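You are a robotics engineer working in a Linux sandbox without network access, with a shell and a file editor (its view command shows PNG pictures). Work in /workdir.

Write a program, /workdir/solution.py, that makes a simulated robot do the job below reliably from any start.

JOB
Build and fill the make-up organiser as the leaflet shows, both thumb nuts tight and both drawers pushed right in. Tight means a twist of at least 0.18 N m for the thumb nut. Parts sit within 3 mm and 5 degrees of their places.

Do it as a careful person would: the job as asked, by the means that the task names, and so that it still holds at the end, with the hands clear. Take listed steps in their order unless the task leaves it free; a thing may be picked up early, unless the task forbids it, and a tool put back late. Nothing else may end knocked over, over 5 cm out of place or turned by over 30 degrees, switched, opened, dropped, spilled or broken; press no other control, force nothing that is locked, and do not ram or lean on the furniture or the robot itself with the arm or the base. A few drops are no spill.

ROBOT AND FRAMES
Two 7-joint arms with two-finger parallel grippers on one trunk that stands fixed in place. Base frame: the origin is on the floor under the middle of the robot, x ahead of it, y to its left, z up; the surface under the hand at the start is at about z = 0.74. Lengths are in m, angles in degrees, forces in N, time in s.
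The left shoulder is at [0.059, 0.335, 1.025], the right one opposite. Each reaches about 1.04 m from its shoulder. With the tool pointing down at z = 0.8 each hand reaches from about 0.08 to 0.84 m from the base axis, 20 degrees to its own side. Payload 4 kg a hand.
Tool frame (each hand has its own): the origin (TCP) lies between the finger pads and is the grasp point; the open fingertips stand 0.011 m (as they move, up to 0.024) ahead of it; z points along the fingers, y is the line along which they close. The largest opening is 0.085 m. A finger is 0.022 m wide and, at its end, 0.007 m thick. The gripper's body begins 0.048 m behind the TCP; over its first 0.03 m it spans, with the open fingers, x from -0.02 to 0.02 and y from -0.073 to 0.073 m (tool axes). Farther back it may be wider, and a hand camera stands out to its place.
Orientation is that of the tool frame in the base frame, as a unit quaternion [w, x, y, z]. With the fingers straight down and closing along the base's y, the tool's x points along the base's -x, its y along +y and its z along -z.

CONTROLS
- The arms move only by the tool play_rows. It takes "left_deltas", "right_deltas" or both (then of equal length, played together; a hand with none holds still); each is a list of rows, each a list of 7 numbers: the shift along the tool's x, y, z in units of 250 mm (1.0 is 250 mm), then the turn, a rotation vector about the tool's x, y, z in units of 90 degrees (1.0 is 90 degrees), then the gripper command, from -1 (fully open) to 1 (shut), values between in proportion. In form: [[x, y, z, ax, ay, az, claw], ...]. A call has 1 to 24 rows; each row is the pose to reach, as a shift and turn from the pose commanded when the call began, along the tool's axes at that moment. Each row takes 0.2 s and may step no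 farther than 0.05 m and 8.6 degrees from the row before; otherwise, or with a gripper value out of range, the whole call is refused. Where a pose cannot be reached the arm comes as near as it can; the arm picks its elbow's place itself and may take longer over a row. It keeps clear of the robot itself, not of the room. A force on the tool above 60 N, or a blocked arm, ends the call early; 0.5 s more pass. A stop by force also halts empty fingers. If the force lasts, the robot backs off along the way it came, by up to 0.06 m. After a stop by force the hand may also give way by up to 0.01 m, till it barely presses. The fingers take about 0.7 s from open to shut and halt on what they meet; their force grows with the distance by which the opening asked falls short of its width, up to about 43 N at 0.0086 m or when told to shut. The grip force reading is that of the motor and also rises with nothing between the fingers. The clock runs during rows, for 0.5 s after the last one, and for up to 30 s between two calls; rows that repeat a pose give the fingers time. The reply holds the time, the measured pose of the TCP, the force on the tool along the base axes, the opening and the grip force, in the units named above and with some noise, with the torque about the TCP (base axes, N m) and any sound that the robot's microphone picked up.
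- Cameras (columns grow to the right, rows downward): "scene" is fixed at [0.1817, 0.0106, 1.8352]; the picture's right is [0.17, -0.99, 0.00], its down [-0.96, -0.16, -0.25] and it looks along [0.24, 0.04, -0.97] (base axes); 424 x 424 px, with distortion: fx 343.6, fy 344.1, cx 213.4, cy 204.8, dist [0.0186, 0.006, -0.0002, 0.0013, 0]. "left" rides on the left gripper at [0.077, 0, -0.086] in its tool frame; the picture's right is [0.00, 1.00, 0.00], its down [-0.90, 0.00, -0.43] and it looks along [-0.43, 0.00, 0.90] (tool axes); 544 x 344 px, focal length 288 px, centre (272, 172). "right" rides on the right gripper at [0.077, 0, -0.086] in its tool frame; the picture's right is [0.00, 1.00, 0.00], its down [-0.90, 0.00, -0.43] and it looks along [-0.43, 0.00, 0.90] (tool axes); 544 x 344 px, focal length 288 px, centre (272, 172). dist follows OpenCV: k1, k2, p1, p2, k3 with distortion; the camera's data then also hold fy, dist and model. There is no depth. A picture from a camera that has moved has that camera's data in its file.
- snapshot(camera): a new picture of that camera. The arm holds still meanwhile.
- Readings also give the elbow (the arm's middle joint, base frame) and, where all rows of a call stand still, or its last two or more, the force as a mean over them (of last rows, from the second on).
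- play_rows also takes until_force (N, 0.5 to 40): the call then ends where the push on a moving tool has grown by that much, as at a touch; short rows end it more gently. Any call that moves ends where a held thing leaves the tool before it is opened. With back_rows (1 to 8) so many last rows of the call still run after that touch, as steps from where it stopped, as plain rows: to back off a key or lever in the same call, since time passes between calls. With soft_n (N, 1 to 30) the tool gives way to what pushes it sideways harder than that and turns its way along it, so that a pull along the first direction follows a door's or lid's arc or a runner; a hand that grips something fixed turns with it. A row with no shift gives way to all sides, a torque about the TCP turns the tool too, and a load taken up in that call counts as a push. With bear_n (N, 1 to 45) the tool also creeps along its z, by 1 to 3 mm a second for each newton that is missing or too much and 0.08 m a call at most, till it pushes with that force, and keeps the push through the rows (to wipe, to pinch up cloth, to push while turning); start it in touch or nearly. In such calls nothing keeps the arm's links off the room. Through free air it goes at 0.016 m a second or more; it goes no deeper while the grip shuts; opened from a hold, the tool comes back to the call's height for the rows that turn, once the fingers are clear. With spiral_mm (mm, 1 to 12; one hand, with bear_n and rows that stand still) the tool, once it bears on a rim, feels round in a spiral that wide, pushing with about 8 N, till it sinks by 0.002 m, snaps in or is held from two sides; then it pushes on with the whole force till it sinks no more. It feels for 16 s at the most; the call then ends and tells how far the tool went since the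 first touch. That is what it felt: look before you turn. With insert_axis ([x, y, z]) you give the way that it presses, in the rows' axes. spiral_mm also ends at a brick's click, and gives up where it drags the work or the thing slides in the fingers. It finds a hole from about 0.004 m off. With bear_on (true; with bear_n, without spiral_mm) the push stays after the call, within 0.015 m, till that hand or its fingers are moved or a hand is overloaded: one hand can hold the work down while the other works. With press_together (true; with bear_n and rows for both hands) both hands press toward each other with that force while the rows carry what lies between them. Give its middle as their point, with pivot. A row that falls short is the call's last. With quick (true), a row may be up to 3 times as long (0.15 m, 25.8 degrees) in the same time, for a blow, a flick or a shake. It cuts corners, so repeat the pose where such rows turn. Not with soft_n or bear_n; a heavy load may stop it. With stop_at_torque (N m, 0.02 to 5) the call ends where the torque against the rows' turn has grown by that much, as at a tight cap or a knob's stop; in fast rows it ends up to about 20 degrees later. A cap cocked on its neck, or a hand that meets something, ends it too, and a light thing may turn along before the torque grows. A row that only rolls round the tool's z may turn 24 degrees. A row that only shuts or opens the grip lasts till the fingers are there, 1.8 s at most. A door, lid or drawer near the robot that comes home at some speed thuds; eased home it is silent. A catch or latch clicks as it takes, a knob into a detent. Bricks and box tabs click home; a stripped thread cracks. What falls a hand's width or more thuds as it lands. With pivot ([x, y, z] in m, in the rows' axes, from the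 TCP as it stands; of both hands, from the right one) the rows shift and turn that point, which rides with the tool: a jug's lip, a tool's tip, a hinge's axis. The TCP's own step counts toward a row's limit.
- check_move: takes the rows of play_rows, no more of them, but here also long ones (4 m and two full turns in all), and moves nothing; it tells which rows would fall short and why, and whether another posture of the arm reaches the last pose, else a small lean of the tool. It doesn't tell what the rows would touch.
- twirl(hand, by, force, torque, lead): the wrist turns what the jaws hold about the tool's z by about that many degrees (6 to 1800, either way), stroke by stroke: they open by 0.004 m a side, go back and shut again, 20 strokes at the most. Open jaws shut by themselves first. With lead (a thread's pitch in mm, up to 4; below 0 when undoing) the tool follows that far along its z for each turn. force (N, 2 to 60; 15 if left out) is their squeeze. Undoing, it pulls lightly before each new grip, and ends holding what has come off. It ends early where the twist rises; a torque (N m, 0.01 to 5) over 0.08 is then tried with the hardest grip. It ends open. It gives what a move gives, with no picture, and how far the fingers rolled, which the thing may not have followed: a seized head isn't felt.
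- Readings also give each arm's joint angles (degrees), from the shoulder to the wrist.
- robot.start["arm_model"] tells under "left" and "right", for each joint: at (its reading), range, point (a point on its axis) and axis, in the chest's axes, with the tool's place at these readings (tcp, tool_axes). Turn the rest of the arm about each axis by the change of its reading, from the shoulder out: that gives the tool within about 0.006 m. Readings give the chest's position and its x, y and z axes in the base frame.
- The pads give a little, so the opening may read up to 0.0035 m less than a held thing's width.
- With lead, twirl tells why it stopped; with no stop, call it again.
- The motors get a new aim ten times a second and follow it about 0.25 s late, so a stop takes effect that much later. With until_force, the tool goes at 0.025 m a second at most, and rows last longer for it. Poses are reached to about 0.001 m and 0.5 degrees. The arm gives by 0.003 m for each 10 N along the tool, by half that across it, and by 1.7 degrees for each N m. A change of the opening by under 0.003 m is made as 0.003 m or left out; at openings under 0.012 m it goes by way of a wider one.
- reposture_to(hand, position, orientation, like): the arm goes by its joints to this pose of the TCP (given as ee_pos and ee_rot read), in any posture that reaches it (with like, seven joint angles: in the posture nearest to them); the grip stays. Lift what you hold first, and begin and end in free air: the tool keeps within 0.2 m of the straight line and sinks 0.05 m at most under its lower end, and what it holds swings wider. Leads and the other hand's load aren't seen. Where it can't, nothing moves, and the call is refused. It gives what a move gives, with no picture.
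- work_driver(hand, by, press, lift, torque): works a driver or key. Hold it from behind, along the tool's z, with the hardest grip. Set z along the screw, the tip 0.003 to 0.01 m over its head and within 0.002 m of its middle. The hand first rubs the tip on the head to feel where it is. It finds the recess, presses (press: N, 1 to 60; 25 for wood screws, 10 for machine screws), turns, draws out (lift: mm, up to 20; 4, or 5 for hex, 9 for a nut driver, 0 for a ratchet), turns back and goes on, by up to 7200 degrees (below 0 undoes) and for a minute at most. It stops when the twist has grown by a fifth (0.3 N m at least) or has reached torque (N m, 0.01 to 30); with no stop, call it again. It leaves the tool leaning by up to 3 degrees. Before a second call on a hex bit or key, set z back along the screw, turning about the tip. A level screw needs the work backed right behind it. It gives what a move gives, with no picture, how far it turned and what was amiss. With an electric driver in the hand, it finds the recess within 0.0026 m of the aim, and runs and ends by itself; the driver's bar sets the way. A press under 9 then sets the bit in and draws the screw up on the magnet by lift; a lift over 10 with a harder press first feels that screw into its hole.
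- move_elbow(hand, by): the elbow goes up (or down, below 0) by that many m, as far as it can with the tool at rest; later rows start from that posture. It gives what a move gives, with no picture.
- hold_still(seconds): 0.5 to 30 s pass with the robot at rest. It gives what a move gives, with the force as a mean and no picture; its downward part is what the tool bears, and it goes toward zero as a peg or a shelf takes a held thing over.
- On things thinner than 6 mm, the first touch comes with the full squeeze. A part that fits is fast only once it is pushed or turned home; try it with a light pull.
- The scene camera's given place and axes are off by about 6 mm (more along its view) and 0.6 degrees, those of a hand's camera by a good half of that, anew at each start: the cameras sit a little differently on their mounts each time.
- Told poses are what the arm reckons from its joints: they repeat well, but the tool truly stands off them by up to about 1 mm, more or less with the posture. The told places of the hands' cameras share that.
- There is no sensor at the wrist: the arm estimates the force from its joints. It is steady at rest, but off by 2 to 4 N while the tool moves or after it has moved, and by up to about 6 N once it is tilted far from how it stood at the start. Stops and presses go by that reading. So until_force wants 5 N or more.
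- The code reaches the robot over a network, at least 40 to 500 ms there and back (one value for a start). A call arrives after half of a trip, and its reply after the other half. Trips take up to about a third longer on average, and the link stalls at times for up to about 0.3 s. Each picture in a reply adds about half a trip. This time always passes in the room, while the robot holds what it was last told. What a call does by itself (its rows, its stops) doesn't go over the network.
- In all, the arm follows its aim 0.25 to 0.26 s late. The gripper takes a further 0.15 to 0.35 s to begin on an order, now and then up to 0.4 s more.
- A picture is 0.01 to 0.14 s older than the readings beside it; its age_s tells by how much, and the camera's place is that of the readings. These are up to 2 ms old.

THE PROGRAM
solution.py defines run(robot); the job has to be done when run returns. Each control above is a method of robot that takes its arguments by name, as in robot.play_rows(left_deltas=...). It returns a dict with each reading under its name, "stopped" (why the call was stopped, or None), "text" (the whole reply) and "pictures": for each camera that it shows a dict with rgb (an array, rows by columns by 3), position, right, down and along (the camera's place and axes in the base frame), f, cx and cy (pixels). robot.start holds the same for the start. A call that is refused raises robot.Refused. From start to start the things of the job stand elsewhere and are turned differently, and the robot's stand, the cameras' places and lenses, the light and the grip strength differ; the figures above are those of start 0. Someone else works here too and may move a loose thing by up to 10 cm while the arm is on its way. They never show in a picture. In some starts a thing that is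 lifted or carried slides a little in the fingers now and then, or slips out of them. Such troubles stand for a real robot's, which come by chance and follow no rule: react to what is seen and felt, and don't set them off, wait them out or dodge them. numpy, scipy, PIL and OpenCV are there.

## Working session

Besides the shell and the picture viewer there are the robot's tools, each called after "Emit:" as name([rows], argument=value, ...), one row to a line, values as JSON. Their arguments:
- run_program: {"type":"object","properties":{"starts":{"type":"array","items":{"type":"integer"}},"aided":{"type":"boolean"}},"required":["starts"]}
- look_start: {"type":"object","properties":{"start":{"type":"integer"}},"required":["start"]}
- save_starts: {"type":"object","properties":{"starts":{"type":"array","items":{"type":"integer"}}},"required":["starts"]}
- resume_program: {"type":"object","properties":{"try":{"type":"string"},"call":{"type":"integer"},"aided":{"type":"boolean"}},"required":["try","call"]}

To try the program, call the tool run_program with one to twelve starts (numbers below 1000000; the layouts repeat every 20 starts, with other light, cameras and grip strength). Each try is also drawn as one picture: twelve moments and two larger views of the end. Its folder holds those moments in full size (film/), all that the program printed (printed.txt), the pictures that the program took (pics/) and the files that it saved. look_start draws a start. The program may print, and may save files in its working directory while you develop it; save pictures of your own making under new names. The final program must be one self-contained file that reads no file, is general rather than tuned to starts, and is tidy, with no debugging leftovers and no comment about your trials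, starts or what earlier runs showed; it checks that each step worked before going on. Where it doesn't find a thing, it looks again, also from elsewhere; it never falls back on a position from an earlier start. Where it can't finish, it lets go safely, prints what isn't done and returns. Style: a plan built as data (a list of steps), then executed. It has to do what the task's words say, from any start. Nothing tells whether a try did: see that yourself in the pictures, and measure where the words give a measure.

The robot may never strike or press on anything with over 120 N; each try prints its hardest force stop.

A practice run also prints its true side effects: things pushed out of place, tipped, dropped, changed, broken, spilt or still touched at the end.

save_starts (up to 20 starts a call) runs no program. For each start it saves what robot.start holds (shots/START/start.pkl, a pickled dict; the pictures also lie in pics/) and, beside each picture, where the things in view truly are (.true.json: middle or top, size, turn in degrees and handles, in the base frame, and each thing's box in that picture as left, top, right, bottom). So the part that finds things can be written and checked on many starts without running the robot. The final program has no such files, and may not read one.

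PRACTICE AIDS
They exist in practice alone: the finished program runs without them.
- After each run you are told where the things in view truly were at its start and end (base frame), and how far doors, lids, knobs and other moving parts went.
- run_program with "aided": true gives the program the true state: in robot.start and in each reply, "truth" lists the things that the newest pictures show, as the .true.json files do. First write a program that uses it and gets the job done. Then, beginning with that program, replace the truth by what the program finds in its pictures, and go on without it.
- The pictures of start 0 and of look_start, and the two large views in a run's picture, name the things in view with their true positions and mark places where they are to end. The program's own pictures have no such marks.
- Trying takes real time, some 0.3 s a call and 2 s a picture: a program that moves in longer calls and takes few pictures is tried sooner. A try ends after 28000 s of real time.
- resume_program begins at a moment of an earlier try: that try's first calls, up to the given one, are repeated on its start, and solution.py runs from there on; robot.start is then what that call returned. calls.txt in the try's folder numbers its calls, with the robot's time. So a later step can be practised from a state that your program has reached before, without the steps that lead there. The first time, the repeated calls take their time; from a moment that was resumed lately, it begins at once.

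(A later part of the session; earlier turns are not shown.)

```bash
cd /workdir; cat src/k_fitting.py
```

```text
# ---------------------------------------------------------------- putting parts in their seats

SEATED = spread(0.6, 0.6, 0.3, 0.3, 0.3, 0.3)
TIGHT = 0.28
EFFORT = 60
SNUG_TRIES = [(0, 0, yaw) for yaw in (0, 0, 0.5, -0.5, 1, -1)]
LOOSE_TRIES = [(0, 0, 0)] + [(1.3 * x, 1.3 * y, 0) for x, y in ((1, 0), (-1, 0), (0, 1), (0, -1), *product((1, -1), (1, -1)))]


class Step(NamedTuple):
    """A part, its seat on the base and the way from there into free air (mm), how it is put in and how brought home."""
    name: str
    kind: str
    seat: tuple
    way: tuple
    method: str
    finish: str = None
    colour: str = None

    def takes(self, thing):
        return thing.kind == self.kind and self.colour in (None, thing.colour)


class Fitting:
    """One hand brings a part into its seat, while the other hand's camera watches."""

    def __init__(self, job, hand, step, thing, symmetry):
        self.job, self.hand, self.step, self.thing, self.symmetry = job, hand, step, thing, symmetry
        self.arm = job.arms[hand]
        self.cameras = [hand]
        self.felt = False

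    def run(self):
        """Do what is left to do, also after a mishap."""
        if self.thing.holder == self.hand:
            try:
                self.hover()
                self.review_walls()
                getattr(self, self.step.method)()
            except Trouble:
                if not (self.job.has_lost(self.hand) and self.is_guided()):
                    self.withdraw()
                    raise
                self.job.release(self.hand, self.job.base)
                self.inspect()
            checkpoint(self.job, "let go " + self.step.name)  #dbg
        if self.step.finish:
            getattr(self, self.step.finish)()
        self.confirm()

    def seat(self):
        return self.job.base.pose @ at(*self.step.seat)

    def home(self):
        """The part's pose on the base once it is in its seat."""
        return at(*self.step.seat) @ self.symmetry

    def tool(self, away):
        """The tool's pose when the part is `away` from its seat."""
        return self.seat() @ away @ self.symmetry @ inv(self.thing.pose)

    def away(self):
        """Where the part is, as seen from its seat."""
        return inv(self.seat()) @ self.thing.placed(self.job.rig.tools()) @ inv(self.symmetry)

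    def height(self, x=0):
        """How many mm the part is above its seat, at this place along it."""
        return apply(self.away(), (x * MM, 0, 0))[2] / MM

    def is_guided(self):
        """Whether the part is so far in that it stays on its way without the hand."""
        return np.linalg.norm(self.away()[:3, 3]) / MM < np.linalg.norm(self.step.way[1]) - 8

    def hover(self):
        """Bring the part to the outer end of its way, and the other hand's camera to where it sees that."""
        job, other = self.job, other_hand(self.hand)
        tools = [self.tool(at(*offset)) for offset in self.step.way]
        inner, outer = tools[0], tools[-1]
        tools.append(inner @ shift(z=-BACK))
        job.make_room(self.hand, tools)
        job.travel(self.hand, moved(outer, 0.012 * UP))
        if job.watch(other, self.thing, [inner @ self.thing.pose, outer @ self.thing.pose], tools):
            self.cameras = [other, self.hand]

    def review_walls(self):
        """Make sure that the walls stand as they were put, as long as no panel holds them."""
        job, walls = self.job, list(self.job.seated.values())
        if walls and all(wall.thing.kind == "wall" for wall in walls):
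            views = job.look(*self.cameras)
            self.track_base(views)
            for wall in walls:
                if job.strays.count(wall.thing) < 3 and in_sight(wall.thing, views, job.things):
                    if wall.judge(views) < 0.45 or not wall.is_home():
                        wall.give_up()
                        raise Trouble(f"{wall.step.name} doesn't stand as it was put")
                    wall.thing.pose = wall.home()

    def withdraw(self):
        """Take a part that is still held back out along its way."""
        if self.thing.holder == self.hand and not self.job.has_lost(self.hand) and np.linalg.norm(self.away()[:3, 3]) < 0.12:
            way = np.array(self.step.way) * MM
            for start, end in zip(way, way[1:]):
                left = max((end - self.away()[:3, 3]) @ unit(end - start), 0)
                self.arm.feel(moved(self.arm.aimed(), self.seat()[:3, :3] @ unit(end - start) * left), 15)

    def track_base(self, views):
        job, base = self.job, self.job.base
        riders = [rider for rider in job.riders(base) if rider is not self.thing]
        last = base.pose
        share = fit({base: SLID}, views, job.things, (4, 3, 2, 1.5), riders=riders)[base]
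        for enough, shifts, yaws in ((0.78, (-2, 0, 2), (0,)), (0.65, (-5, 0, 5), (-2, 0, 2))):
            if share < enough:
                starts = [last @ flat(x * MM, y * MM, 0, yaw) for x, y, yaw in product(shifts, shifts, yaws)]
                share = best_fit(base, [base.pose] + starts, SLID, views, job.things, riders=riders)
        log("   base", round(share, 2), md(inv(last) @ base.pose))  #dbg
        if share < 0.5:
            base.pose = last
            job.doubt(base)
            raise Trouble("the base isn't where it was")

    def measure(self):
        views = self.job.look(*self.cameras)
        self.track_base(views)
        self.job.measure(self.hand, views, over_base=True, guided=self.is_guided())

    def advance(self, away):
        """Set the part on course, then move it on to `away` or till it meets something."""
        goal, now = self.tool(away), self.arm.aimed()
        left = (now - goal)[:3, 3] @ self.seat()[:3, :3]
        left = left * (np.abs(left) == np.abs(left).max())
        first = moved(goal, self.seat()[:3, :3] @ (left - np.clip(left, -0.002, 0.002)))
        rows = np.concatenate([between(now, first, 0.003), between(first, goal, 0.003)])
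        self.arm.play(rows, free=away[2, 3] > 0.012, until_force=5)
        log("   advance", md(away)[:3], "stopped" if self.job.rig.readings["stopped"] else "", md(self.away()), self.arm.reading("ft_force"))  #dbg

    def feel_in(self):
        """Feel round for the opening, bearing on the rim."""
        self.arm.spiral(8, 2)
        log("   spiral", md(self.away()), self.arm.reading("ft_force"))  #dbg

    def lower(self, offset, slack=2.2):
        """Lower the part to `offset` (mm); where it lands on a rim, feel for the opening."""
        enough, snug = max(offset[2], 0) + slack, self.thing.kind != "cup"
        for x, y, yaw in SNUG_TRIES if snug else LOOSE_TRIES:
            self.measure()
            if self.height() > enough:
                self.advance(at(*offset) @ at(x, y, 0) @ turn("z", yaw * 0.06 / max(self.thing.shape.radius, 0.06)))
            landed = self.height()
            if landed > enough and snug:
                self.feel_in()
            if self.height() < enough:
                return
            if offset[2] < 0 and self.is_guided() and self.height() > landed - 6 and self.settles():
                return
            self.arm.go(moved(self.arm.pose(), 0.006 * UP))
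        raise Trouble(f"the {self.step.name} doesn't go in")

    def settles(self):
        """Open the fingers and see whether the part is home without them; if not, they take it again."""
        thing, held = self.thing, self.thing.pose
        self.arm.jaws(self.job.holds[self.hand].grip.opening * MM)
        thing.holder, thing.pose = self.job.base, at(*self.step.seat) @ self.away() @ self.symmetry
        home = False
        with suppress(Trouble):
            home = self.inspect() > 0.5 and self.is_home()
        log("   settles", home)  #dbg
        thing.holder, thing.pose = self.hand, inv(self.arm.pose()) @ thing.placed() if home else held
        if not home:
            self.arm.jaws(0)
        return home

    def insert(self):
        """Lower the part down its way and let go."""
        for offset in self.step.way[::-1]:
            if self.height() > offset[2] + 2.2:
                self.lower(offset)
        self.job.release(self.hand, self.job.base)

    def lay(self):
        """Thread the deck onto the stud by the hand, swing its far end onto the other stud, and lower it."""
        end = STUD_X * np.sign((self.symmetry @ inv(self.thing.pose))[0, 3])

        def ends(near, far):
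            """The deck with its holes at these (y, z) from their seats."""
            slope_y, slope_z = np.degrees(np.subtract(near, far) / (2 * end))
            return at(end, *near) @ turn("z", slope_y) @ turn("y", -slope_z) @ at(-end, 0, 0)

        def swing(near, far, width):
            shares = (-1, -0.5, 0, 0.5, 1, 1, 0.5, 0, -0.5, -1, -1, 0)
            self.arm.play([self.tool(ends((0, near), (width * share, far))) for share in shares], free=False)

        for near, far in (((-4, 42), (-4, 42)), ((-4, 26), (-5, 29)), ((0, 21), (-3, 26)), ((0, 10), (-3, 20))):
            self.measure()
            self.advance(ends(near, far))
        if self.height(end) > 13:
            self.feel_in()
        for width in (3, 4, 5, 6):
            if self.height(end) > 13:
                raise Trouble("the deck doesn't go over the stud")
            swing(9, 16 - width, width)
            self.measure()
            log("   ends", self.height(end), self.height(-end))  #dbg
            if self.height(-end) < 17.5 - width:
                break
        else:
            raise Trouble("the deck doesn't go over the far stud")
        self.advance(ends((0, -1), (0, -2)))
        if self.height(end) > 2.2:
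            self.feel_in()
        self.measure()
        log("   ends", self.height(end), self.height(-end))  #dbg
        if self.height(-end) > 2.2:
            swing(0, -3, 2)
        self.job.release(self.hand, self.job.base)

    def thread(self):
        """Set the nut on its stud."""
        for offset in self.step.way[:0:-1]:
            self.lower(offset)
        self.lower((0, 0, 5), 4.5)
        self.arm.jaws(0.036)
        self.thing.holder, self.thing.pose = self.job.base, self.home()

    def tighten(self):
        """Spin the nut down till it is tight."""
        arm = self.arm
        self.job.park(other_hand(self.hand))
        self.cameras = [self.hand]
        for _ in range(8):
            yaw = yaw_of(inv(self.seat()) @ arm.aimed())
            arm.jaws(max(arm.gap(), 0.032))
            arm.go(self.seat() @ flat(0, 0, 0.0055 + fingertip(0.026), yaw) @ turn("x", 180))
            reason = arm.twirl(720, lead=1.0, torque=TIGHT)
            self.felt = bool(reason) and "torque asked" in reason
            seen = self.inspect() > 0.3
            if self.felt or not seen:
                break
        arm.go(arm.aimed() @ shift(z=-BACK))
        if seen and not self.felt:
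            if self.height() > 5:
                self.give_up()
            raise Trouble(f"the {self.step.name} doesn't get tight")

    def slide(self):
        """Start the drawer in its bay and let go of it."""
        inner, mouth, above = np.array(self.step.way)
        for offset in (above, mouth):
            self.measure()
            self.advance(at(*offset))
        for x, z in ((0, 0), (0, -0.7), (0, 0.7), (0.8, 0), (-0.8, 0), (0, -1.4)):
            self.measure()
            self.advance(at(*mouth + (x, 10, z)))
            self.measure()
            if self.away()[1, 3] / MM > mouth[1] + 8:
                break
            self.advance(at(*mouth))
        else:
            raise Trouble(f"{self.step.name} doesn't go into its bay")
        self.advance(at(*inner))
        self.measure()
        self.job.release(self.hand, self.job.base)

    def push(self):
        """Push the drawer by its knob, with shut fingers, till it stops."""
        job, pushes = self.job, pushes_of("drawer")
        clear = min(self.away()[1, 3] / MM, 0) - 4
        berth = Berth(self.seat(), np.array([(0, -MM, 0), (0, clear * MM, 0)]) @ self.seat()[:3, :3].T)
        costs = np.array([job.planner.rate(hand, self.thing, pushes, berth) + (hand != self.hand) for hand in HANDS])
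        if not np.isfinite(costs).any():
            raise Trouble(f"no hand gets at the knob of {self.step.name}")
        (side, index), = cheapest(costs, 1)
        hand, push = HANDS[side], pushes[index].pose
        arm = job.arms[hand]
        arm.jaws(0)
        job.make_room(hand, [self.seat() @ push])
        job.travel(hand, self.seat() @ at(0, clear, 0) @ push)
        log("   push", hand, md(push), md(self.away()))  #dbg
        for force in (5, 6, 8, 11):
            arm.feel(self.seat() @ at(0, 3, 0) @ push, force)
            pushed = arm.pose() @ inv(push)
            log("   pushed", md(inv(self.seat()) @ pushed), arm.reading("ft_force"))  #dbg
            if (inv(self.seat()) @ pushed)[1, 3] > -0.0008:
                break
        arm.go(arm.pose() @ inv(push) @ at(0, -8, 0) @ push)
        arm.go(arm.aimed() @ shift(z=-BACK))
        self.track_base(job.look(*self.cameras))
        depth = (inv(self.seat()) @ pushed)[1, 3] / MM
        self.thing.pose = at(*self.step.seat) @ at(0, min(depth, 0), 0)
        if depth < -1.5:
            raise Trouble(f"{self.step.name} sticks")
        self.felt = depth < 2.4

    def inspect(self):
        views = self.job.look(*self.cameras)
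        self.track_base(views)
        return self.judge(views)

    def judge(self, views):
        """Fit the part, let go of, to views: in its seat, unless another pose fits clearly better.

        Gives the share of its edges that were found.
        """
        thing, home, last = self.thing, self.home(), self.thing.pose
        share = best_fit(thing, [home], SEATED, views, self.job.things, (3, 2, 1.5))
        seated, outward = thing.pose, unit(np.subtract(self.step.way[1], self.step.way[0]))
        starts = [last] + [at(*outward * distance) @ home for distance in (3, 6, 9, 12)]
        starts += [home @ turn("y", lean) for lean in (-4, 4) if thing.kind == "wall"]
        other = best_fit(thing, starts, JOLTED, views, self.job.things) if share < 0.88 else 0
        log("   inspect", self.step.name, round(share, 2), round(other, 2), md(self.away()))  #dbg
        if other > max(share + 0.12, 0.6):
            return other
        thing.pose = seated
        return share

    def is_home(self):
        away, shape = self.away(), self.thing.shape
        feet = shape.corners[shape.corners[:, 2] == shape.low[2]]
        lean = 2.5 if self.thing.kind == "wall" else 4
        return ((apply(away, feet) - feet)[:, 2].max() < 0.0026 and away[2, 2] > np.cos(np.radians(lean))
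                and np.linalg.norm((apply(away, shape.middle) - shape.middle)[:2]) < 0.004)

    def confirm(self):
        """Make sure that the part sits in its seat, with looks from elsewhere if the first leaves doubt."""
        job, thing = self.job, self.thing
        for hand in (None, self.hand, other_hand(self.hand)):
            if hand and job.watch(hand, thing, [thing.placed()]):
                self.cameras = [hand]
            seen = self.inspect() > 0.5
            if (seen or self.felt) and self.is_home():
                thing.pose = self.home()
                if thing.kind == "cup" and thing in job.sureness:
                    self.check_mouth()
                job.seated[self.step.name] = self
                return
        if not (seen and self.step.finish):
            self.give_up()
        raise Trouble(f"the {self.step.name} doesn't sit in its place")

    def check_mouth(self):
        """Look into a cup that had tumbled, to see that it stands with its mouth up."""
        try:
            self.job.check_way_round(self.thing, self.job.look_at_end(self.hand, self.thing))
        except Trouble:
            self.give_up()
            raise

    def give_up(self):
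        self.job.seated.pop(self.step.name, None)
        self.job.lose(self.thing)


class Job(Handling):
    """Works through the steps of a plan."""

    def __init__(self, robot):
        super().__init__(robot)
        self.seated = {}
        self.fitting = None

    def memory(self):  #dbg
        ix = lambda t: self.things.index(t) if t in self.things else None; ft = lambda f: (f.hand, f.step.name, ix(f.thing), f.symmetry, f.cameras)  #dbg
        return dict(holds={h: (tuple(g.grip), g.pose, 1) for h, g in self.holds.items()}, area=self.planner.area, seated={k: ix(f.thing) for k, f in self.seated.items()}, doubted=[ix(t) for t in self.doubted], strays=[ix(t) for t in self.strays], origins={ix(t): p for t, p in self.origins.items()}, fitting=self.fitting and ft(self.fitting))  #dbg

    def left_of(self, plan):
        return [step for step in plan if step.name not in self.seated]

    def carry_out(self, plan):
        """Work on the first step that isn't done, by as many changes of grip and fresh starts as it takes."""
        effort = Counter()
        while self.left_of(plan):
            step = self.left_of(plan)[0]
            if not effort[step]: checkpoint(self, step.name)  #dbg
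            effort[step] += 1
            if effort[step] > EFFORT:
                raise Trouble(f"the {step.name} doesn't get to its place")
            try:
                self.settle_doubts()
                self.work_on(step)
            except Trouble as trouble:
                log("!! trouble", trouble)  #dbg
                checkpoint(self, "trouble")  #dbg
                effort[step] += 4
                if effort[step] >= EFFORT:
                    raise
                self.recover()

    def work_on(self, step):
        """Do the next thing that brings a step on."""
        if self.fitting and self.fitting.step is step and self.fitting.thing.holder is self.base:
            return self.fitting.run()
        berth = Berth(self.base.pose @ at(*step.seat), np.array(step.way) * MM @ self.base.pose[:3, :3].T)
        hand = next((hand for hand in HANDS if self.load(hand)), None)
        if hand is None:
            return self.fetch(step, berth)
        thing = self.load(hand)
        if not step.takes(thing) or self.planner.is_blocked(thing, berth):
            return self.put_aside(hand) if thing.kind in STANDERS else self.let_go(hand)
        grip, start = self.holds[hand].grip._replace(pose=inv(thing.pose)), thing.placed(self.rig.tools())
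        target = (self.planner.seating(hand, thing, grip, start, berth)
                  or self.planner.detour(hand, thing, grip, start, self.planner.offers(thing, berth)))
        if target is None:
            self.planner.failed_grips.append((thing, self.holds[hand].grip))
            spot = (thing in self.strays or not grip.firm) and self.planner.open_spot(hand, thing, grip, start)
            if spot:
                self.set_down(hand, spot)
                self.lose(thing)
            self.let_go(hand)
            raise Trouble(f"the {step.kind} can't be brought to its place in this grip")
        if isinstance(target, Meeting):
            self.hand_over(hand, target)
        elif target.way is LIFT:
            self.set_down(hand, target)
        else:
            checkpoint(self, "held " + step.name)  #dbg
            self.fitting = Fitting(self, hand, step, thing, inv(berth.pose) @ target.pose)
            self.fitting.run()

    def fetch(self, step, berth):
        """Pick up a part for a step, one that has gone astray first; else what is in its way."""
        loose = [thing for thing in self.things if step.takes(thing) and thing.holder is not self.base]
        if not loose:
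            thing = next(thing for thing in self.missing if step.takes(thing))
            self.missing.remove(thing)
            self.things.append(thing)
            self.doubt(thing)
            raise Trouble(f"the {step.kind} is nowhere to be seen")
        for group in [[thing] for thing in loose if thing in self.strays] + [loose] + [[thing] for thing in loose]:
            choice = self.planner.fetching(group, berth) or len(group) == 1 and self.clearing(group[0], berth)
            if choice:
                return self.pick(*choice)
        for thing in loose:
            choice = thing.holder is None and self.planner.shifting(thing)
            if choice:
                return self.pick(*choice)
            choice = thing.holder is None and self.planner.dragging(thing)
            if choice:
                return self.drag(thing, *choice)
        self.doubt(loose[0].holder or loose[0])
        raise Trouble(f"there is no way to bring a {step.kind} to its place")

    def clearing(self, thing, berth):
        """Which hand is to pick up which loose thing that keeps a part from its seat, and in which grip; or None."""
        planner, ends = self.planner, (thing.placed(), berth.pose)
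        loose = [other for other in self.standers() if other is not thing]
        loose.sort(key=lambda other: min(separation(other.shape, other.pose[None], thing.shape, end, 1)[0] for end in ends))
        planner.ignored, culprits = loose[:5], []
        for other in loose[:5][::-1] if planner.fetching([thing], berth) else []:
            planner.ignored.remove(other)
            if not planner.fetching([thing], berth):
                planner.ignored.append(other)
                culprits.append(other)
        planner.ignored = []
        for other in culprits:
            grips = grips_of(other.kind)
            costs = np.array([planner.rate_takings(hand, other, grips) for hand in HANDS])
            for side, index in cheapest(costs, 1):
                return HANDS[side], other, grips[index]
        return None

    def put_aside(self, hand):
        """Stand what a hand holds on a free spot, well away from the organiser and from where it stood."""
        thing = self.load(hand)
        grip, start = self.holds[hand].grip._replace(pose=inv(thing.pose)), thing.placed(self.rig.tools())
        shunned = np.vstack([apply(self.base.pose, [(x, -0.07, 0) for x in (-0.12, 0, 0.12)]), self.origins[thing][:3, 3]])
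        berth = self.planner.spot(hand, thing, grip, start, [(hand, grip)], shunned)
        if berth is None:
            raise Trouble(f"there is no free spot for the {thing.kind}")
        self.set_down(hand, berth)

    def let_go(self, hand):
        """Put down what a hand holds: where it came from, else on a free spot, else on what is below it."""
        for way in (lambda: self.set_down(hand, Berth(self.origins[self.load(hand)], LIFT)), lambda: self.put_aside(hand)):
            if self.load(hand):
                with suppress(Trouble):
                    way()
        if self.load(hand):
            self.leave_below(hand)

    def stand_down(self):
        """Leave both hands empty and clear of everything."""
        for hand in HANDS:
            with suppress(Trouble):
                self.recover()
                self.let_go(hand)
                self.park(hand)
```

```bash
cd /workdir; cat src/j_job.py
```

```text
# ---------------------------------------------------------------- getting about and looking

RACKED = {"wall": spread(0.7, 1, 0.2, 0.1, 1, 0.3), "mirror": spread(1, 0.7, 0.2, 1, 0.1, 0.2),
          "divider": spread(1, 0.7, 0.2, 1, 0.1, 0.2)}


def overhead(x, y):
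    """The tool pose from which the camera looks straight down on a place of the table."""
    return frame((x, y, TABLE + 0.48), rot("z", -90) @ rot("x", 180)) @ inv(CAMERA_MOUNT)


def within_reach(places):
    return (places[:, 0] > 0.17) & (np.hypot(places[:, 0] - 0.06, np.abs(places[:, 1]) - 0.33) < 0.84)


def around(place, radius, shunned=()):
    """A test for places within reach that are near to one place, and not at any of some others."""
    def allowed(places):
        distances = [np.linalg.norm(places[:, :2] - centre[:2], axis=1) for centre in (place, *shunned)]
        return within_reach(places) & (distances[0] < radius) & np.all(np.greater(distances[1:], 0.025), 0)
    return allowed


def facing_robot(places):
    return (np.abs(places[:, 0] - 0.7) < 0.27) & (np.abs(places[:, 1]) < 0.6) & (np.sin(places[:, 2]) < -0.6)


class Bench:
    """The robot at its table: what it knows of the things, and how it gets about among them."""

    def __init__(self, robot):
        self.rig = Rig(robot)
        self.arms = self.rig.arms
        self.things = []
        self.doubted, self.strays, self.missing = [], [], []
        self.sureness = {}
        self.planner = Planner(robot.start, self.things)
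        self.base = None

    def load(self, hand):
        return next((thing for thing in self.things if thing.holder == hand), None)

    def free_hand(self, place):
        return next(hand for hand in (HANDS if place[1] > 0 else HANDS[::-1]) if not self.load(hand))

    def riders(self, holder):
        return [thing for thing in self.things if thing.holder is holder and thing.kind in FRAME_PARTS]

    def standers(self):
        return [thing for thing in self.things if thing.holder is None and thing.kind in STANDERS]

    def doubt(self, thing):
        if thing not in self.doubted:
            log("   doubt", thing.kind, thing.colour)  #dbg
            self.doubted.append(thing)

    def lose(self, thing):
        """Count a part as lying about, to be looked for and fetched anew."""
        thing.holder, thing.pose = None, thing.placed(self.rig.tools())
        self.strays.append(thing)
        self.doubt(thing)

    def look(self, *hands):
        """New views; loose things that are missing from them are noted."""
        views = self.rig.look(*hands)
        for thing in self.standers():
            if any(seems_gone(thing, view, self.things) for view in views):
                self.doubt(thing)
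        return views

    def try_travel(self, hand, goal, effort=0):
        """Take a hand to a pose if there is a free way, planning anew where the arm falls short."""
        arm, other, model = self.arms[hand], other_hand(hand), self.planner.arms[hand]
        for _ in range(3):
            rows = self.planner.route(hand, arm.aimed(), model.sign * arm.reading("joint angles")[6], goal,
                                      round(max(arm.gap(), 0) / MM), self.load(hand),
                                      (self.arms[other].pose(), self.load(other)), effort=effort)
            if rows is None:
                return False
            arrived = arm.follow(rows)
            if np.linalg.norm(model.bones(model.solve(arm.told()[None]))[0] - arm.reading("elbow")) > 0.1:
                arm.raise_elbow()
            if arrived:
                return True
        return False

    def travel(self, hand, goal):
        """Take a hand to a pose; the other one steps aside if it is in the way."""
        self.unwind(hand)
        if not self.try_travel(hand, goal, 60):
            self.park(other_hand(hand))
            if not self.try_travel(hand, goal, 500):
                raise Trouble(f"there is no free way for the {hand} hand")

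    def parking(self, hand):
        return overhead(0.42, 0.58 * self.planner.arms[hand].sign)

    def park(self, hand):
        arm, parking = self.arms[hand], self.parking(hand)
        there = apart(arm.aimed(), parking)[0] < 0.02 or self.try_travel(hand, parking, 300)
        if not there and (self.load(hand) or arm.pose()[2, 3] < TABLE + 0.27):
            raise Trouble(f"the {hand} hand finds no way aside")
        if not there or arm.wound_up():
            self.swing_to_parking(hand)

    def swing_to_parking(self, hand):
        model, parking = self.planner.arms[hand], self.parking(hand)
        self.arms[hand].swing(parking, model.as_read(model.solve(parking[None])[0]))

    def unwind(self, hand):
        if self.arms[hand].wound_up():
            log("   unwind", hand, self.arms[hand].reading("joint angles"))  #dbg
            with suppress(Trouble):
                self.park(hand)

    def make_room(self, hand, tools):
        """Park the other hand if it is too near to these poses."""
        other = other_hand(hand)
        if self.planner.arm_clearance(hand, np.array(tools), self.load(hand), (self.arms[other].pose(), None)).min() < 0.06:
            self.park(other)

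    def stand_at_best(self, hand, tools, merits):
        """Take a hand to the best of these poses that it can get to. Tells whether there was one."""
        if not len(tools):
            return False
        self.unwind(hand)
        model = self.planner.arms[hand]
        joints, now = model.solve(tools), model.solve(self.arms[hand].aimed()[None])
        costs = np.abs(joints - now).max(1) / 900 + 0.2 * np.exp(-model.room(joints) / 15) - merits
        return any(self.try_travel(hand, tools[index]) for index, in cheapest(costs, 8))

    def watch(self, hand, thing, poses, others=()):
        """Put a hand's camera where it sees much of a thing at these poses, clear of the other arm at `others`."""
        other = other_hand(hand)
        points = thing.shape.points[::max(len(thing.shape.points) // 40, 1)]
        points = np.vstack([apply(pose, points) for pose in poses])
        normal = poses[0][:3, (thing.shape.high - thing.shape.low).argmin()]
        others = [(tool, self.load(other)) for tool in [self.arms[other].pose(), *others]]
        nearest = 0.15 + 0.7 * thing.shape.radius
        tools = self.planner.viewpoints(hand, points.mean(0), nearest + np.array([0, 0.07, 0.15, 0.25]), (25, 45, 62), others)
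        blockers = [(shape, pose, 0) for shape, pose in self.planner.obstacles(thing)]
        blockers += [(gripper_shape(30), tool, 0) for tool, _ in others[:2]]
        shown, merits = {}, []
        for camera in tools @ CAMERA_MOUNT:
            eye, local = camera[:3, 3], apply(inv(camera), points)
            key = tuple(eye.round(3))
            if key not in shown:
                shown[key] = ~hidden(points, eye, blockers)
            across, down = local[:, :2].T / local[:, 2]
            framed = (np.abs(across) < 0.9) & (down > -0.55) & (down < 0.2)
            facing = 0.5 + 0.5 * abs(camera[:3, 2] @ normal) if thing.kind in FRAME_PARTS else 1
            merits.append((shown[key] & framed).mean() * facing * (nearest / local[:, 2].mean()) ** 0.7)
        self.arms[hand].jaws(OPENING)
        return self.stand_at_best(hand, tools, np.array(merits))

    def look_around(self, hand, place, distances, tilts, count, thing=None):
        """Views of a place, or of the thing there, from several sides, with the camera turned another way each time."""
        other, views = other_hand(hand), []
        self.arms[hand].jaws(OPENING)
        tools = self.planner.viewpoints(hand, place, distances, tilts, [(self.arms[other].pose(), self.load(other))])
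        blind = hidden((tools @ CAMERA_MOUNT)[:, :3, 3], place, [(*pair, 0) for pair in self.planner.obstacles(thing)])
        for _ in range(count):
            merits = -0.3 * tools[:, 2, 2] - 0.7 * blind
            for view in views:
                taken = view.tools[hand]
                merits += 0.5 * np.exp(-tools[:, :3, 0] @ taken[:3, 0] / 3) - np.exp(
                    -np.linalg.norm((tools - taken) @ CAMERA_MOUNT[:, 3], axis=1) / 0.15)
            if self.stand_at_best(hand, tools, merits):
                views += self.rig.look(hand)
        return views

    def overview(self):
        """Views of the whole table."""
        views = []
        for hand, outer, inner in (("left", 0.48, 0.12), ("right", -0.40, -0.08)):
            if self.load(hand):
                continue
            self.arms[hand].jaws(OPENING)
            for x, y in ((0.62, outer), (0.37, outer), (0.37, inner), (0.62, inner)):
                if self.try_travel(hand, overhead(x, y)):
                    views += self.rig.look(hand)
            for target, heading in (((0.62, inner), (1, 0)), ((0.55, outer * 0.85), (0.5, np.sign(outer)))):
                tools = self.planner.viewpoints(hand, np.r_[target, TABLE], (0.5, 0.56), (30, 40))
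                if self.stand_at_best(hand, tools, 3 * (tools @ CAMERA_MOUNT)[:, :2, 2] @ unit(np.array(heading))):
                    views += self.rig.look(hand)
            self.park(hand)
        return views

    def survey(self, stock):
        """Look the table over, find all things and calibrate the cameras."""
        unknown = Thing("unknown", shift(z=TABLE))
        self.things.append(unknown)
        for hand, arm in self.arms.items():
            arm.go(shift(z=max(1.13 - arm.aimed()[2, 3], 0)) @ arm.aimed())
            self.swing_to_parking(hand)
        views = self.overview()
        self.things.remove(unknown)
        self.take_stock(stock, views)
        for hand in HANDS:
            end = 0.07 * np.sign(self.base.pose[1, 0]) * self.planner.arms[hand].sign
            views += self.look_around(hand, apply(self.base.pose, (end, 0, 0)), (0.22,), (15, 30), 3, self.base)
            self.park(hand)
        calibrate_mounts(views, self.things)
        self.planner.area = cv2.convexHull(np.array([thing.placed()[:2, 3] for thing in self.things], np.float32))
        log("mounts", [md(inv(CAMERA_MOUNT) @ m) for m in self.rig.mounts.values()])  #dbg
        for t in self.things: log("  ", t.kind, t.colour, md(t.placed()))  #dbg

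    def take_stock(self, stock, views):
        for kind, colour, riders in stock:
            thing = Thing(kind, np.eye(4), colour)
            riders = [Thing(name, at(*place), holder=thing) for name, place in riders]
            if not discover(thing, riders, views, self.things, facing_robot if kind == "leaflet" else within_reach):
                self.doubt(thing)
            self.things += [thing] + riders
            if kind == "base":
                self.base = thing
                calibrate_mounts(views, self.things)
            if kind == "drawer":
                face_knob(thing, views, self.things)
            if kind == "deck":
                calibrate_mounts(views, self.things)
                self.things.append(Thing("deck rest", thing.pose @ inv(rests_of(kind)[0])))

    def refind(self, thing):
        """Look again for a thing: around where it was, then all over the table. Gives the views, and whether they show it."""
        last, riders = thing.pose, self.riders(thing)
        middle, mistaken = apply(last, thing.shape.middle), []
        with suppress(Trouble):
            self.park(other_hand(self.free_hand(middle)))
        place, distance = np.r_[middle[:2], TABLE + 0.01], 0.28 + thing.shape.radius
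        views = self.look_around(self.free_hand(middle), place, (distance, distance + 0.08), (10, 30), 3)
        known = [other for other in self.things if other not in self.doubted + riders and other.holder not in HANDS]
        for radius in (0.3, np.inf):
            if radius > 1:
                views += self.overview()
            for _ in range(3):
                if not (views and relocate(thing, riders, last, views, known, around(middle, radius, mistaken))):
                    break
                if thing.kind not in PARTS or self.examine(thing, views, known):
                    log("   refind", thing.kind, md(thing.pose), "moved", md(inv(last) @ thing.pose))  #dbg
                    return views, True
                mistaken.append(apply(thing.pose, thing.shape.middle))
            thing.pose = last
        return views, False

    def examine(self, thing, views, known):
        """Add close views of a part that was found from afar. Tells whether they show it too."""
        first, middle = thing.pose, apply(thing.pose, thing.shape.middle)
        hand, nearest = self.free_hand(middle), 0.15 + 0.7 * thing.shape.radius
        ignored, self.planner.ignored = self.planner.ignored, []
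        with suppress(Trouble):
            self.park(other_hand(hand))
        close = self.look_around(hand, middle, (nearest, nearest + 0.06), (15, 35), 2, thing)
        views += close
        found = relocate(thing, [], first, views, known, around(middle, 0.06))
        if found and thing.kind in REVERSIBLE:
            votes = way_round_votes(thing, views + self.look_at_end(hand, thing) if thing.kind in TUBS else close, self.things)
            thing.pose, self.sureness[thing] = thing.pose @ reversal(thing) if votes < 0 else thing.pose, abs(votes)
        if found and thing.kind == "drawer":
            face_knob(thing, views, self.things)
        if found and in_sight(thing, close, self.things):
            found = fit({thing: JOLTED}, close, self.things, (3, 2, 1.5))[thing] > 0.5
        log("   examined", found, md(thing.pose))  #dbg
        if not found:
            thing.pose, self.planner.ignored = first, ignored
        return found

    def look_at_end(self, hand, tub):
        """A view of a tub's mouth or bottom, since its outline is the same either way up."""
        middle, axis, other = apply(tub.placed(), tub.shape.middle), tub.placed()[:3, 2], other_hand(hand)
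        tools = self.planner.viewpoints(hand, middle, (0.25, 0.32), (20, 45, 60), [(self.arms[other].pose(), self.load(other))])
        eyes = (tools @ CAMERA_MOUNT)[:, :3, 3]
        facing = unit(eyes - middle) @ axis
        ends = middle + np.outer(np.sign(facing), axis) * tub.shape.middle[2]
        blind = hidden(ends, eyes, [(*pair, 0.005) for pair in self.planner.obstacles(tub)])
        return self.rig.look(hand) if self.stand_at_best(hand, tools, 2 * np.abs(facing) - blind) else []

    def settle_doubts(self):
        """Find the things that are in doubt, and what they have knocked over.

        A part that can't be found is left out till it is needed.
        """
        settled = []
        while self.doubted:
            thing = self.doubted[0]
            views, found = self.refind(thing)
            if thing is self.base and not found:
                raise Trouble("the base is nowhere to be seen")
            settled.append(self.doubted.pop(0))
            if thing.kind in PARTS and not found:
                log("!! missing", thing.kind)  #dbg
                self.things.remove(thing)
                self.missing.append(thing)
            for rider in self.riders(thing) if thing is not self.base else []:
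                if not found or best_fit(rider, [rider.pose], RACKED[rider.kind], views, self.things) < 0.45:
                    self.lose(rider)
            for other in self.standers():
                if other not in settled and has_left(other, views, self.things):
                    self.doubt(other)
        self.planner.ignored = []


# ---------------------------------------------------------------- handling parts

IN_HAND = spread(1, 0.3, 1, 0.2, 1, 0.2)
SLIPPED = spread(4, 0.3, 4, 0.4, 8, 0.4)


class Hold(NamedTuple):
    """How a hand holds its part: the grip, and the part's pose between the pads."""
    grip: Grip
    pose: np.ndarray


def held_as(pose, grip):
    """The hold nearest to a pose in the hand; the pads leave a part free only in their own plane."""
    return Hold(grip, from_vector(to_vector(pose @ grip.pose) * (1, 0, 1, 0, 1, 0)) @ inv(grip.pose))


class Handling(Bench):
    """Picking parts up, keeping track of them in the hand, passing them on and putting them down."""

    def __init__(self, robot):
        super().__init__(robot)
        self.holds, self.origins = {}, {}

    def turn_over(self, thing):
        """Note that a part is the other way round than was thought."""
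        thing.pose = thing.pose @ reversal(thing)
        if thing.holder in HANDS:
            grip = self.holds[thing.holder].grip
            self.holds[thing.holder] = held_as(thing.pose, grip._replace(pose=reversal(thing) @ grip.pose))

    def check_way_round(self, thing, views):
        """Add what views tell to how sure it is which way round a part is that had to be looked for."""
        if thing in self.sureness:
            earlier = min(self.sureness[thing], 0 if thing.kind == "nut" else 8)
            self.sureness[thing] = earlier + way_round_votes(thing, views, self.things)
            if self.sureness[thing] < -1:
                self.sureness[thing] *= -1
                self.turn_over(thing)
                raise Trouble(f"the {thing.kind} is the other way round")

    def refit(self, thing, views, freedom):
        """Fit a part that is about to be gripped to new views."""
        rack = thing.holder
        before = thing.placed()  #dbg
        if not in_sight(thing, views, self.things):
            log("   refit: not in sight", thing.kind)  #dbg
            return
        self.check_way_round(thing, views)
        saved = {member: member.pose for member in (thing, rack or thing)}
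        if rack:
            freedom = RACKED[thing.kind]
            share = fit({thing: freedom, rack: SLID}, views, self.things, (4, 3, 2, 1.5), riders=self.riders(rack))[thing]
        if not rack or share < 0.5:
            share = best_fit(thing, nearby(thing.pose), freedom, views, self.things)
        log("   refit", thing.kind, round(share, 2), md(inv(before) @ thing.placed()))  #dbg
        if share < 0.5:
            for member, pose in saved.items():
                member.pose = pose
            self.doubt(rack or thing)
            raise Trouble(f"the {thing.kind} isn't where it was")

    def pinching(self, hand, grip):
        """Whether the shut fingers have something of this grip's width between them."""
        return max(grip.width - 4, 1.2) < self.arms[hand].gap() / MM < grip.width + 3

    def has_lost(self, hand):
        return self.load(hand) is not None and not self.pinching(hand, self.holds[hand].grip)

    def grasp(self, hand, thing, grip, freedom=SLID):
        """Close a hand on a part; if that fails, the hand draws back and the grip counts as a failed one."""
        arm = self.arms[hand]
        self.planner.failed_grips.append((thing, grip))
        arm.jaws(grip.opening * MM)
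        self.travel(hand, thing.placed() @ grip.pose @ shift(z=-BACK))
        self.refit(thing, self.look(hand), freedom)
        if any(np.linalg.norm((other.placed() - thing.placed())[:2, 3]) < 0.25 for other in self.doubted if other is not thing):
            raise Trouble(f"something near the {thing.kind} was moved")
        start = thing.placed() @ grip.pose @ shift(z=0.006 - BACK)
        arm.go(start)
        try:
            if arm.feel(thing.placed() @ grip.pose, 8, 0.005):
                raise Trouble(f"the fingers met something on their way to the {thing.kind}")
            self.refit(thing, self.look(hand), freedom)
            arm.jaws((grip.width - 7) * MM)
            log("   grasp", hand, thing.kind, "err", md(inv(arm.pose()) @ thing.placed() @ grip.pose), "gap", arm.gap(), grip.width, md(grip.pose))  #dbg
            if not self.pinching(hand, grip):
                raise Trouble(f"the fingers didn't close on the {thing.kind}")
            arm.jaws(0)
        except Trouble:
            arm.jaws(grip.opening * MM)
            arm.go(start)
            self.doubt(thing.holder or thing)
            raise
        self.planner.failed_grips.pop()
        self.holds[hand] = held_as(inv(arm.pose()) @ thing.placed(), grip)
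        thing.holder, thing.pose = hand, self.holds[hand].pose
        if thing in self.doubted:
            self.doubted.remove(thing)

    def pick(self, hand, thing, grip):
        self.make_room(hand, [thing.placed() @ grip.pose @ shift(z=-back) for back in (0, BACK)])
        self.grasp(hand, thing, grip)
        if thing.kind in STANDERS or thing not in self.origins:
            self.origins[thing] = thing.placed(self.rig.tools())
        self.arms[hand].go(moved(self.arms[hand].aimed(), LIFT[-1]))
        self.measure(hand, self.look(hand))

    def measure(self, hand, views, over_base=False, guided=False):
        """Fit what a hand holds to new views; where its edges have gone, it has slid and is searched for.

        A part that is `guided` by its seat is half hidden, and has little room to turn.
        """
        thing, hold = self.load(hand), self.holds[hand]
        if self.has_lost(hand):
            raise Trouble(f"the {thing.kind} has left the fingers")
        if not in_sight(thing, views, self.things):
            log("   not in sight", thing.kind)  #dbg
            return
        self.check_way_round(thing, views)
        before, riders = thing.pose, self.riders(self.base) if over_base else ()

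        def settle(candidate, play=IN_HAND):
            freedom = {thing: play, self.base: SLID} if over_base else {thing: play}
            share = fit(freedom, views, self.things, (4, 3, 2, 1.5), priors={thing: candidate.pose}, riders=riders)[thing]
            risen = max(-(thing.pose @ hold.grip.pose)[2, 3] / MM - 1.5, 0)
            return share - 0.03 * min(risen, 5), candidate, thing.pose, self.base.pose

        best, pad = settle(hold), shift(z=0.012)
        jumped = thing.kind in FRAME_PARTS and np.linalg.norm((to_vector(thing.pose @ inv(hold.pose)) / IN_HAND)[::2]) > 2.2
        if apart(before, thing.pose)[0] > 0.0015:
            thing.pose = before
            still = settle(hold._replace(pose=before), IN_HAND / 5)
            if still[0] > best[0] + 0.04:
                log("   still", round(best[0], 2), round(still[0], 2))  #dbg
                best, jumped = still, False
        for enough, margin, shifts, turns in ((1, -0.01, (-3, 0, 3), range(-6, 7, 1)),
                                              (0.82, 0.08, (-4, 0, 4), range(-12, 13, 3)),
                                              (0.4 if guided else 0.6, 0.08, (-10, -4, 2, 8), range(-60, 61, 8)))[not jumped:]:
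            if best[0] > enough:
                break
            starts = [pad @ at(x, 0, z + 3) @ turn("y", angle) @ inv(pad) @ hold.pose
                      for x, z, angle in product(shifts, shifts, turns)]
            starts.sort(key=lambda start: -edge_share(thing, start, views, self.things, 4))
            starts = [best[2] if margin < 0 else inv(hold.grip.pose)] + starts[:8]
            best_fit(thing, starts, SLIPPED, views, self.things, (5, 3.5, 2.5, 1.5))
            slid = held_as(thing.pose, hold.grip)
            thing.pose = slid.pose
            found = settle(slid)
            log("   slide?" if found[0] > best[0] + margin else "   no slide", round(best[0], 2), round(found[0], 2), md(thing.pose @ inv(best[2])))  #dbg
            if found[0] > best[0] + margin:
                best = found
        share, self.holds[hand], thing.pose, self.base.pose = best
        log("   measure", thing.kind, len(views), round(share, 2), "held", md(thing.pose @ hold.grip.pose), self.arms[hand].gap())  #dbg
        if share < 0.4:
            raise Trouble(f"the {thing.kind} isn't in the hand as it was")
        if apart(before, thing.pose)[1] > 12:
            raise Trouble(f"the {thing.kind} has turned in the fingers")

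    def release(self, hand, holder=None):
        arm, thing = self.arms[hand], self.load(hand)
        pose = arm.pose() @ thing.pose
        arm.jaws(max(self.holds[hand].grip.opening * MM, arm.gap() + 0.005))
        thing.holder, thing.pose = holder, inv(holder.pose) @ pose if holder else pose
        arm.go(arm.aimed() @ shift(z=-BACK))

    def hand_over(self, hand, meeting):
        thing, giver, taker = self.load(hand), self.arms[hand], other_hand(hand)
        self.park(taker)
        self.travel(hand, meeting.pose @ inv(thing.pose))
        self.measure(hand, self.look(hand))
        held = thing.pose
        thing.holder, thing.pose = None, giver.pose() @ held
        try:
            self.grasp(taker, thing, meeting.grip, spread(2, 2, 2, 0.7, 0.7, 0.7))
        except Trouble:
            turned = (inv(giver.pose() @ held) @ thing.pose)[0, 0] < 0
            thing.holder, thing.pose = hand, held
            if turned:
                self.turn_over(thing)
            self.doubted[:] = [other for other in self.doubted if other is not thing]
            raise
        giver.jaws(self.holds[hand].grip.opening * MM)
        giver.go(giver.aimed() @ shift(z=-BACK))
        self.park(hand)
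        self.measure(taker, self.look(taker))

    def set_down(self, hand, berth):
        arm, thing = self.arms[hand], self.load(hand)
        self.make_room(hand, [berth.pose @ inv(thing.pose)])
        self.travel(hand, moved(berth.pose, LIFT[-1]) @ inv(thing.pose))
        for reach in (2, 4, 6):
            self.measure(hand, self.look(hand))
            arm.go(moved(berth.pose, 0.024 * UP) @ inv(thing.pose))
            arm.feel(moved(berth.pose, -0.003 * UP) @ inv(thing.pose))
            if (arm.pose() @ thing.pose - berth.pose)[2, 3] > 0.003:
                arm.spiral(6, reach)
            if (arm.pose() @ thing.pose - berth.pose)[2, 3] < 0.006 or thing.kind in STANDERS:
                break
        self.release(hand)
        thing.pose = berth.pose

    def drag(self, thing, hand, touch, pull):
        """Draw a part out of a place where it can't be gripped, with the shut fingers pressed on it."""
        arm = self.arms[hand]
        arm.jaws(0)
        self.make_room(hand, [touch])
        self.travel(hand, moved(touch, BACK * UP))
        log("   drag", thing.kind, hand, md(touch), np.round(pull * 1000))  #dbg
        arm.feel(moved(touch, -0.003 * UP))
        arm.play([arm.aimed()] * 8 + list(between(arm.aimed(), moved(arm.aimed(), pull), 0.002)), free=False, bear_n=10)
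        arm.aim_anew()
        log("   dragged", md(arm.pose()), arm.reading("ft_force"))  #dbg
        self.lose(thing)
        arm.go(moved(arm.aimed(), BACK * UP))

    def leave_below(self, hand):
        """Lower what a hand holds till it touches something, and let go of it there."""
        thing = self.load(hand)
        self.arms[hand].feel(moved(self.arms[hand].aimed(), -0.4 * UP), pace=0.005)
        self.release(hand)
        self.lose(thing)

    def recover(self):
        """After a mishap, note what has left the hands, and put down what hangs in them in an unknown way."""
        for hand, arm in self.arms.items():
            if self.load(hand):
                self.rig.call("hold_still", seconds=1)
            if not self.has_lost(hand):
                continue
            self.planner.ignored = [self.load(hand)]
            with suppress(Trouble):
                if arm.gap() > 0.0012:
                    self.leave_below(hand)
                else:
                    self.lose(self.load(hand))
                    arm.go(arm.aimed() @ shift(z=-0.03))
```

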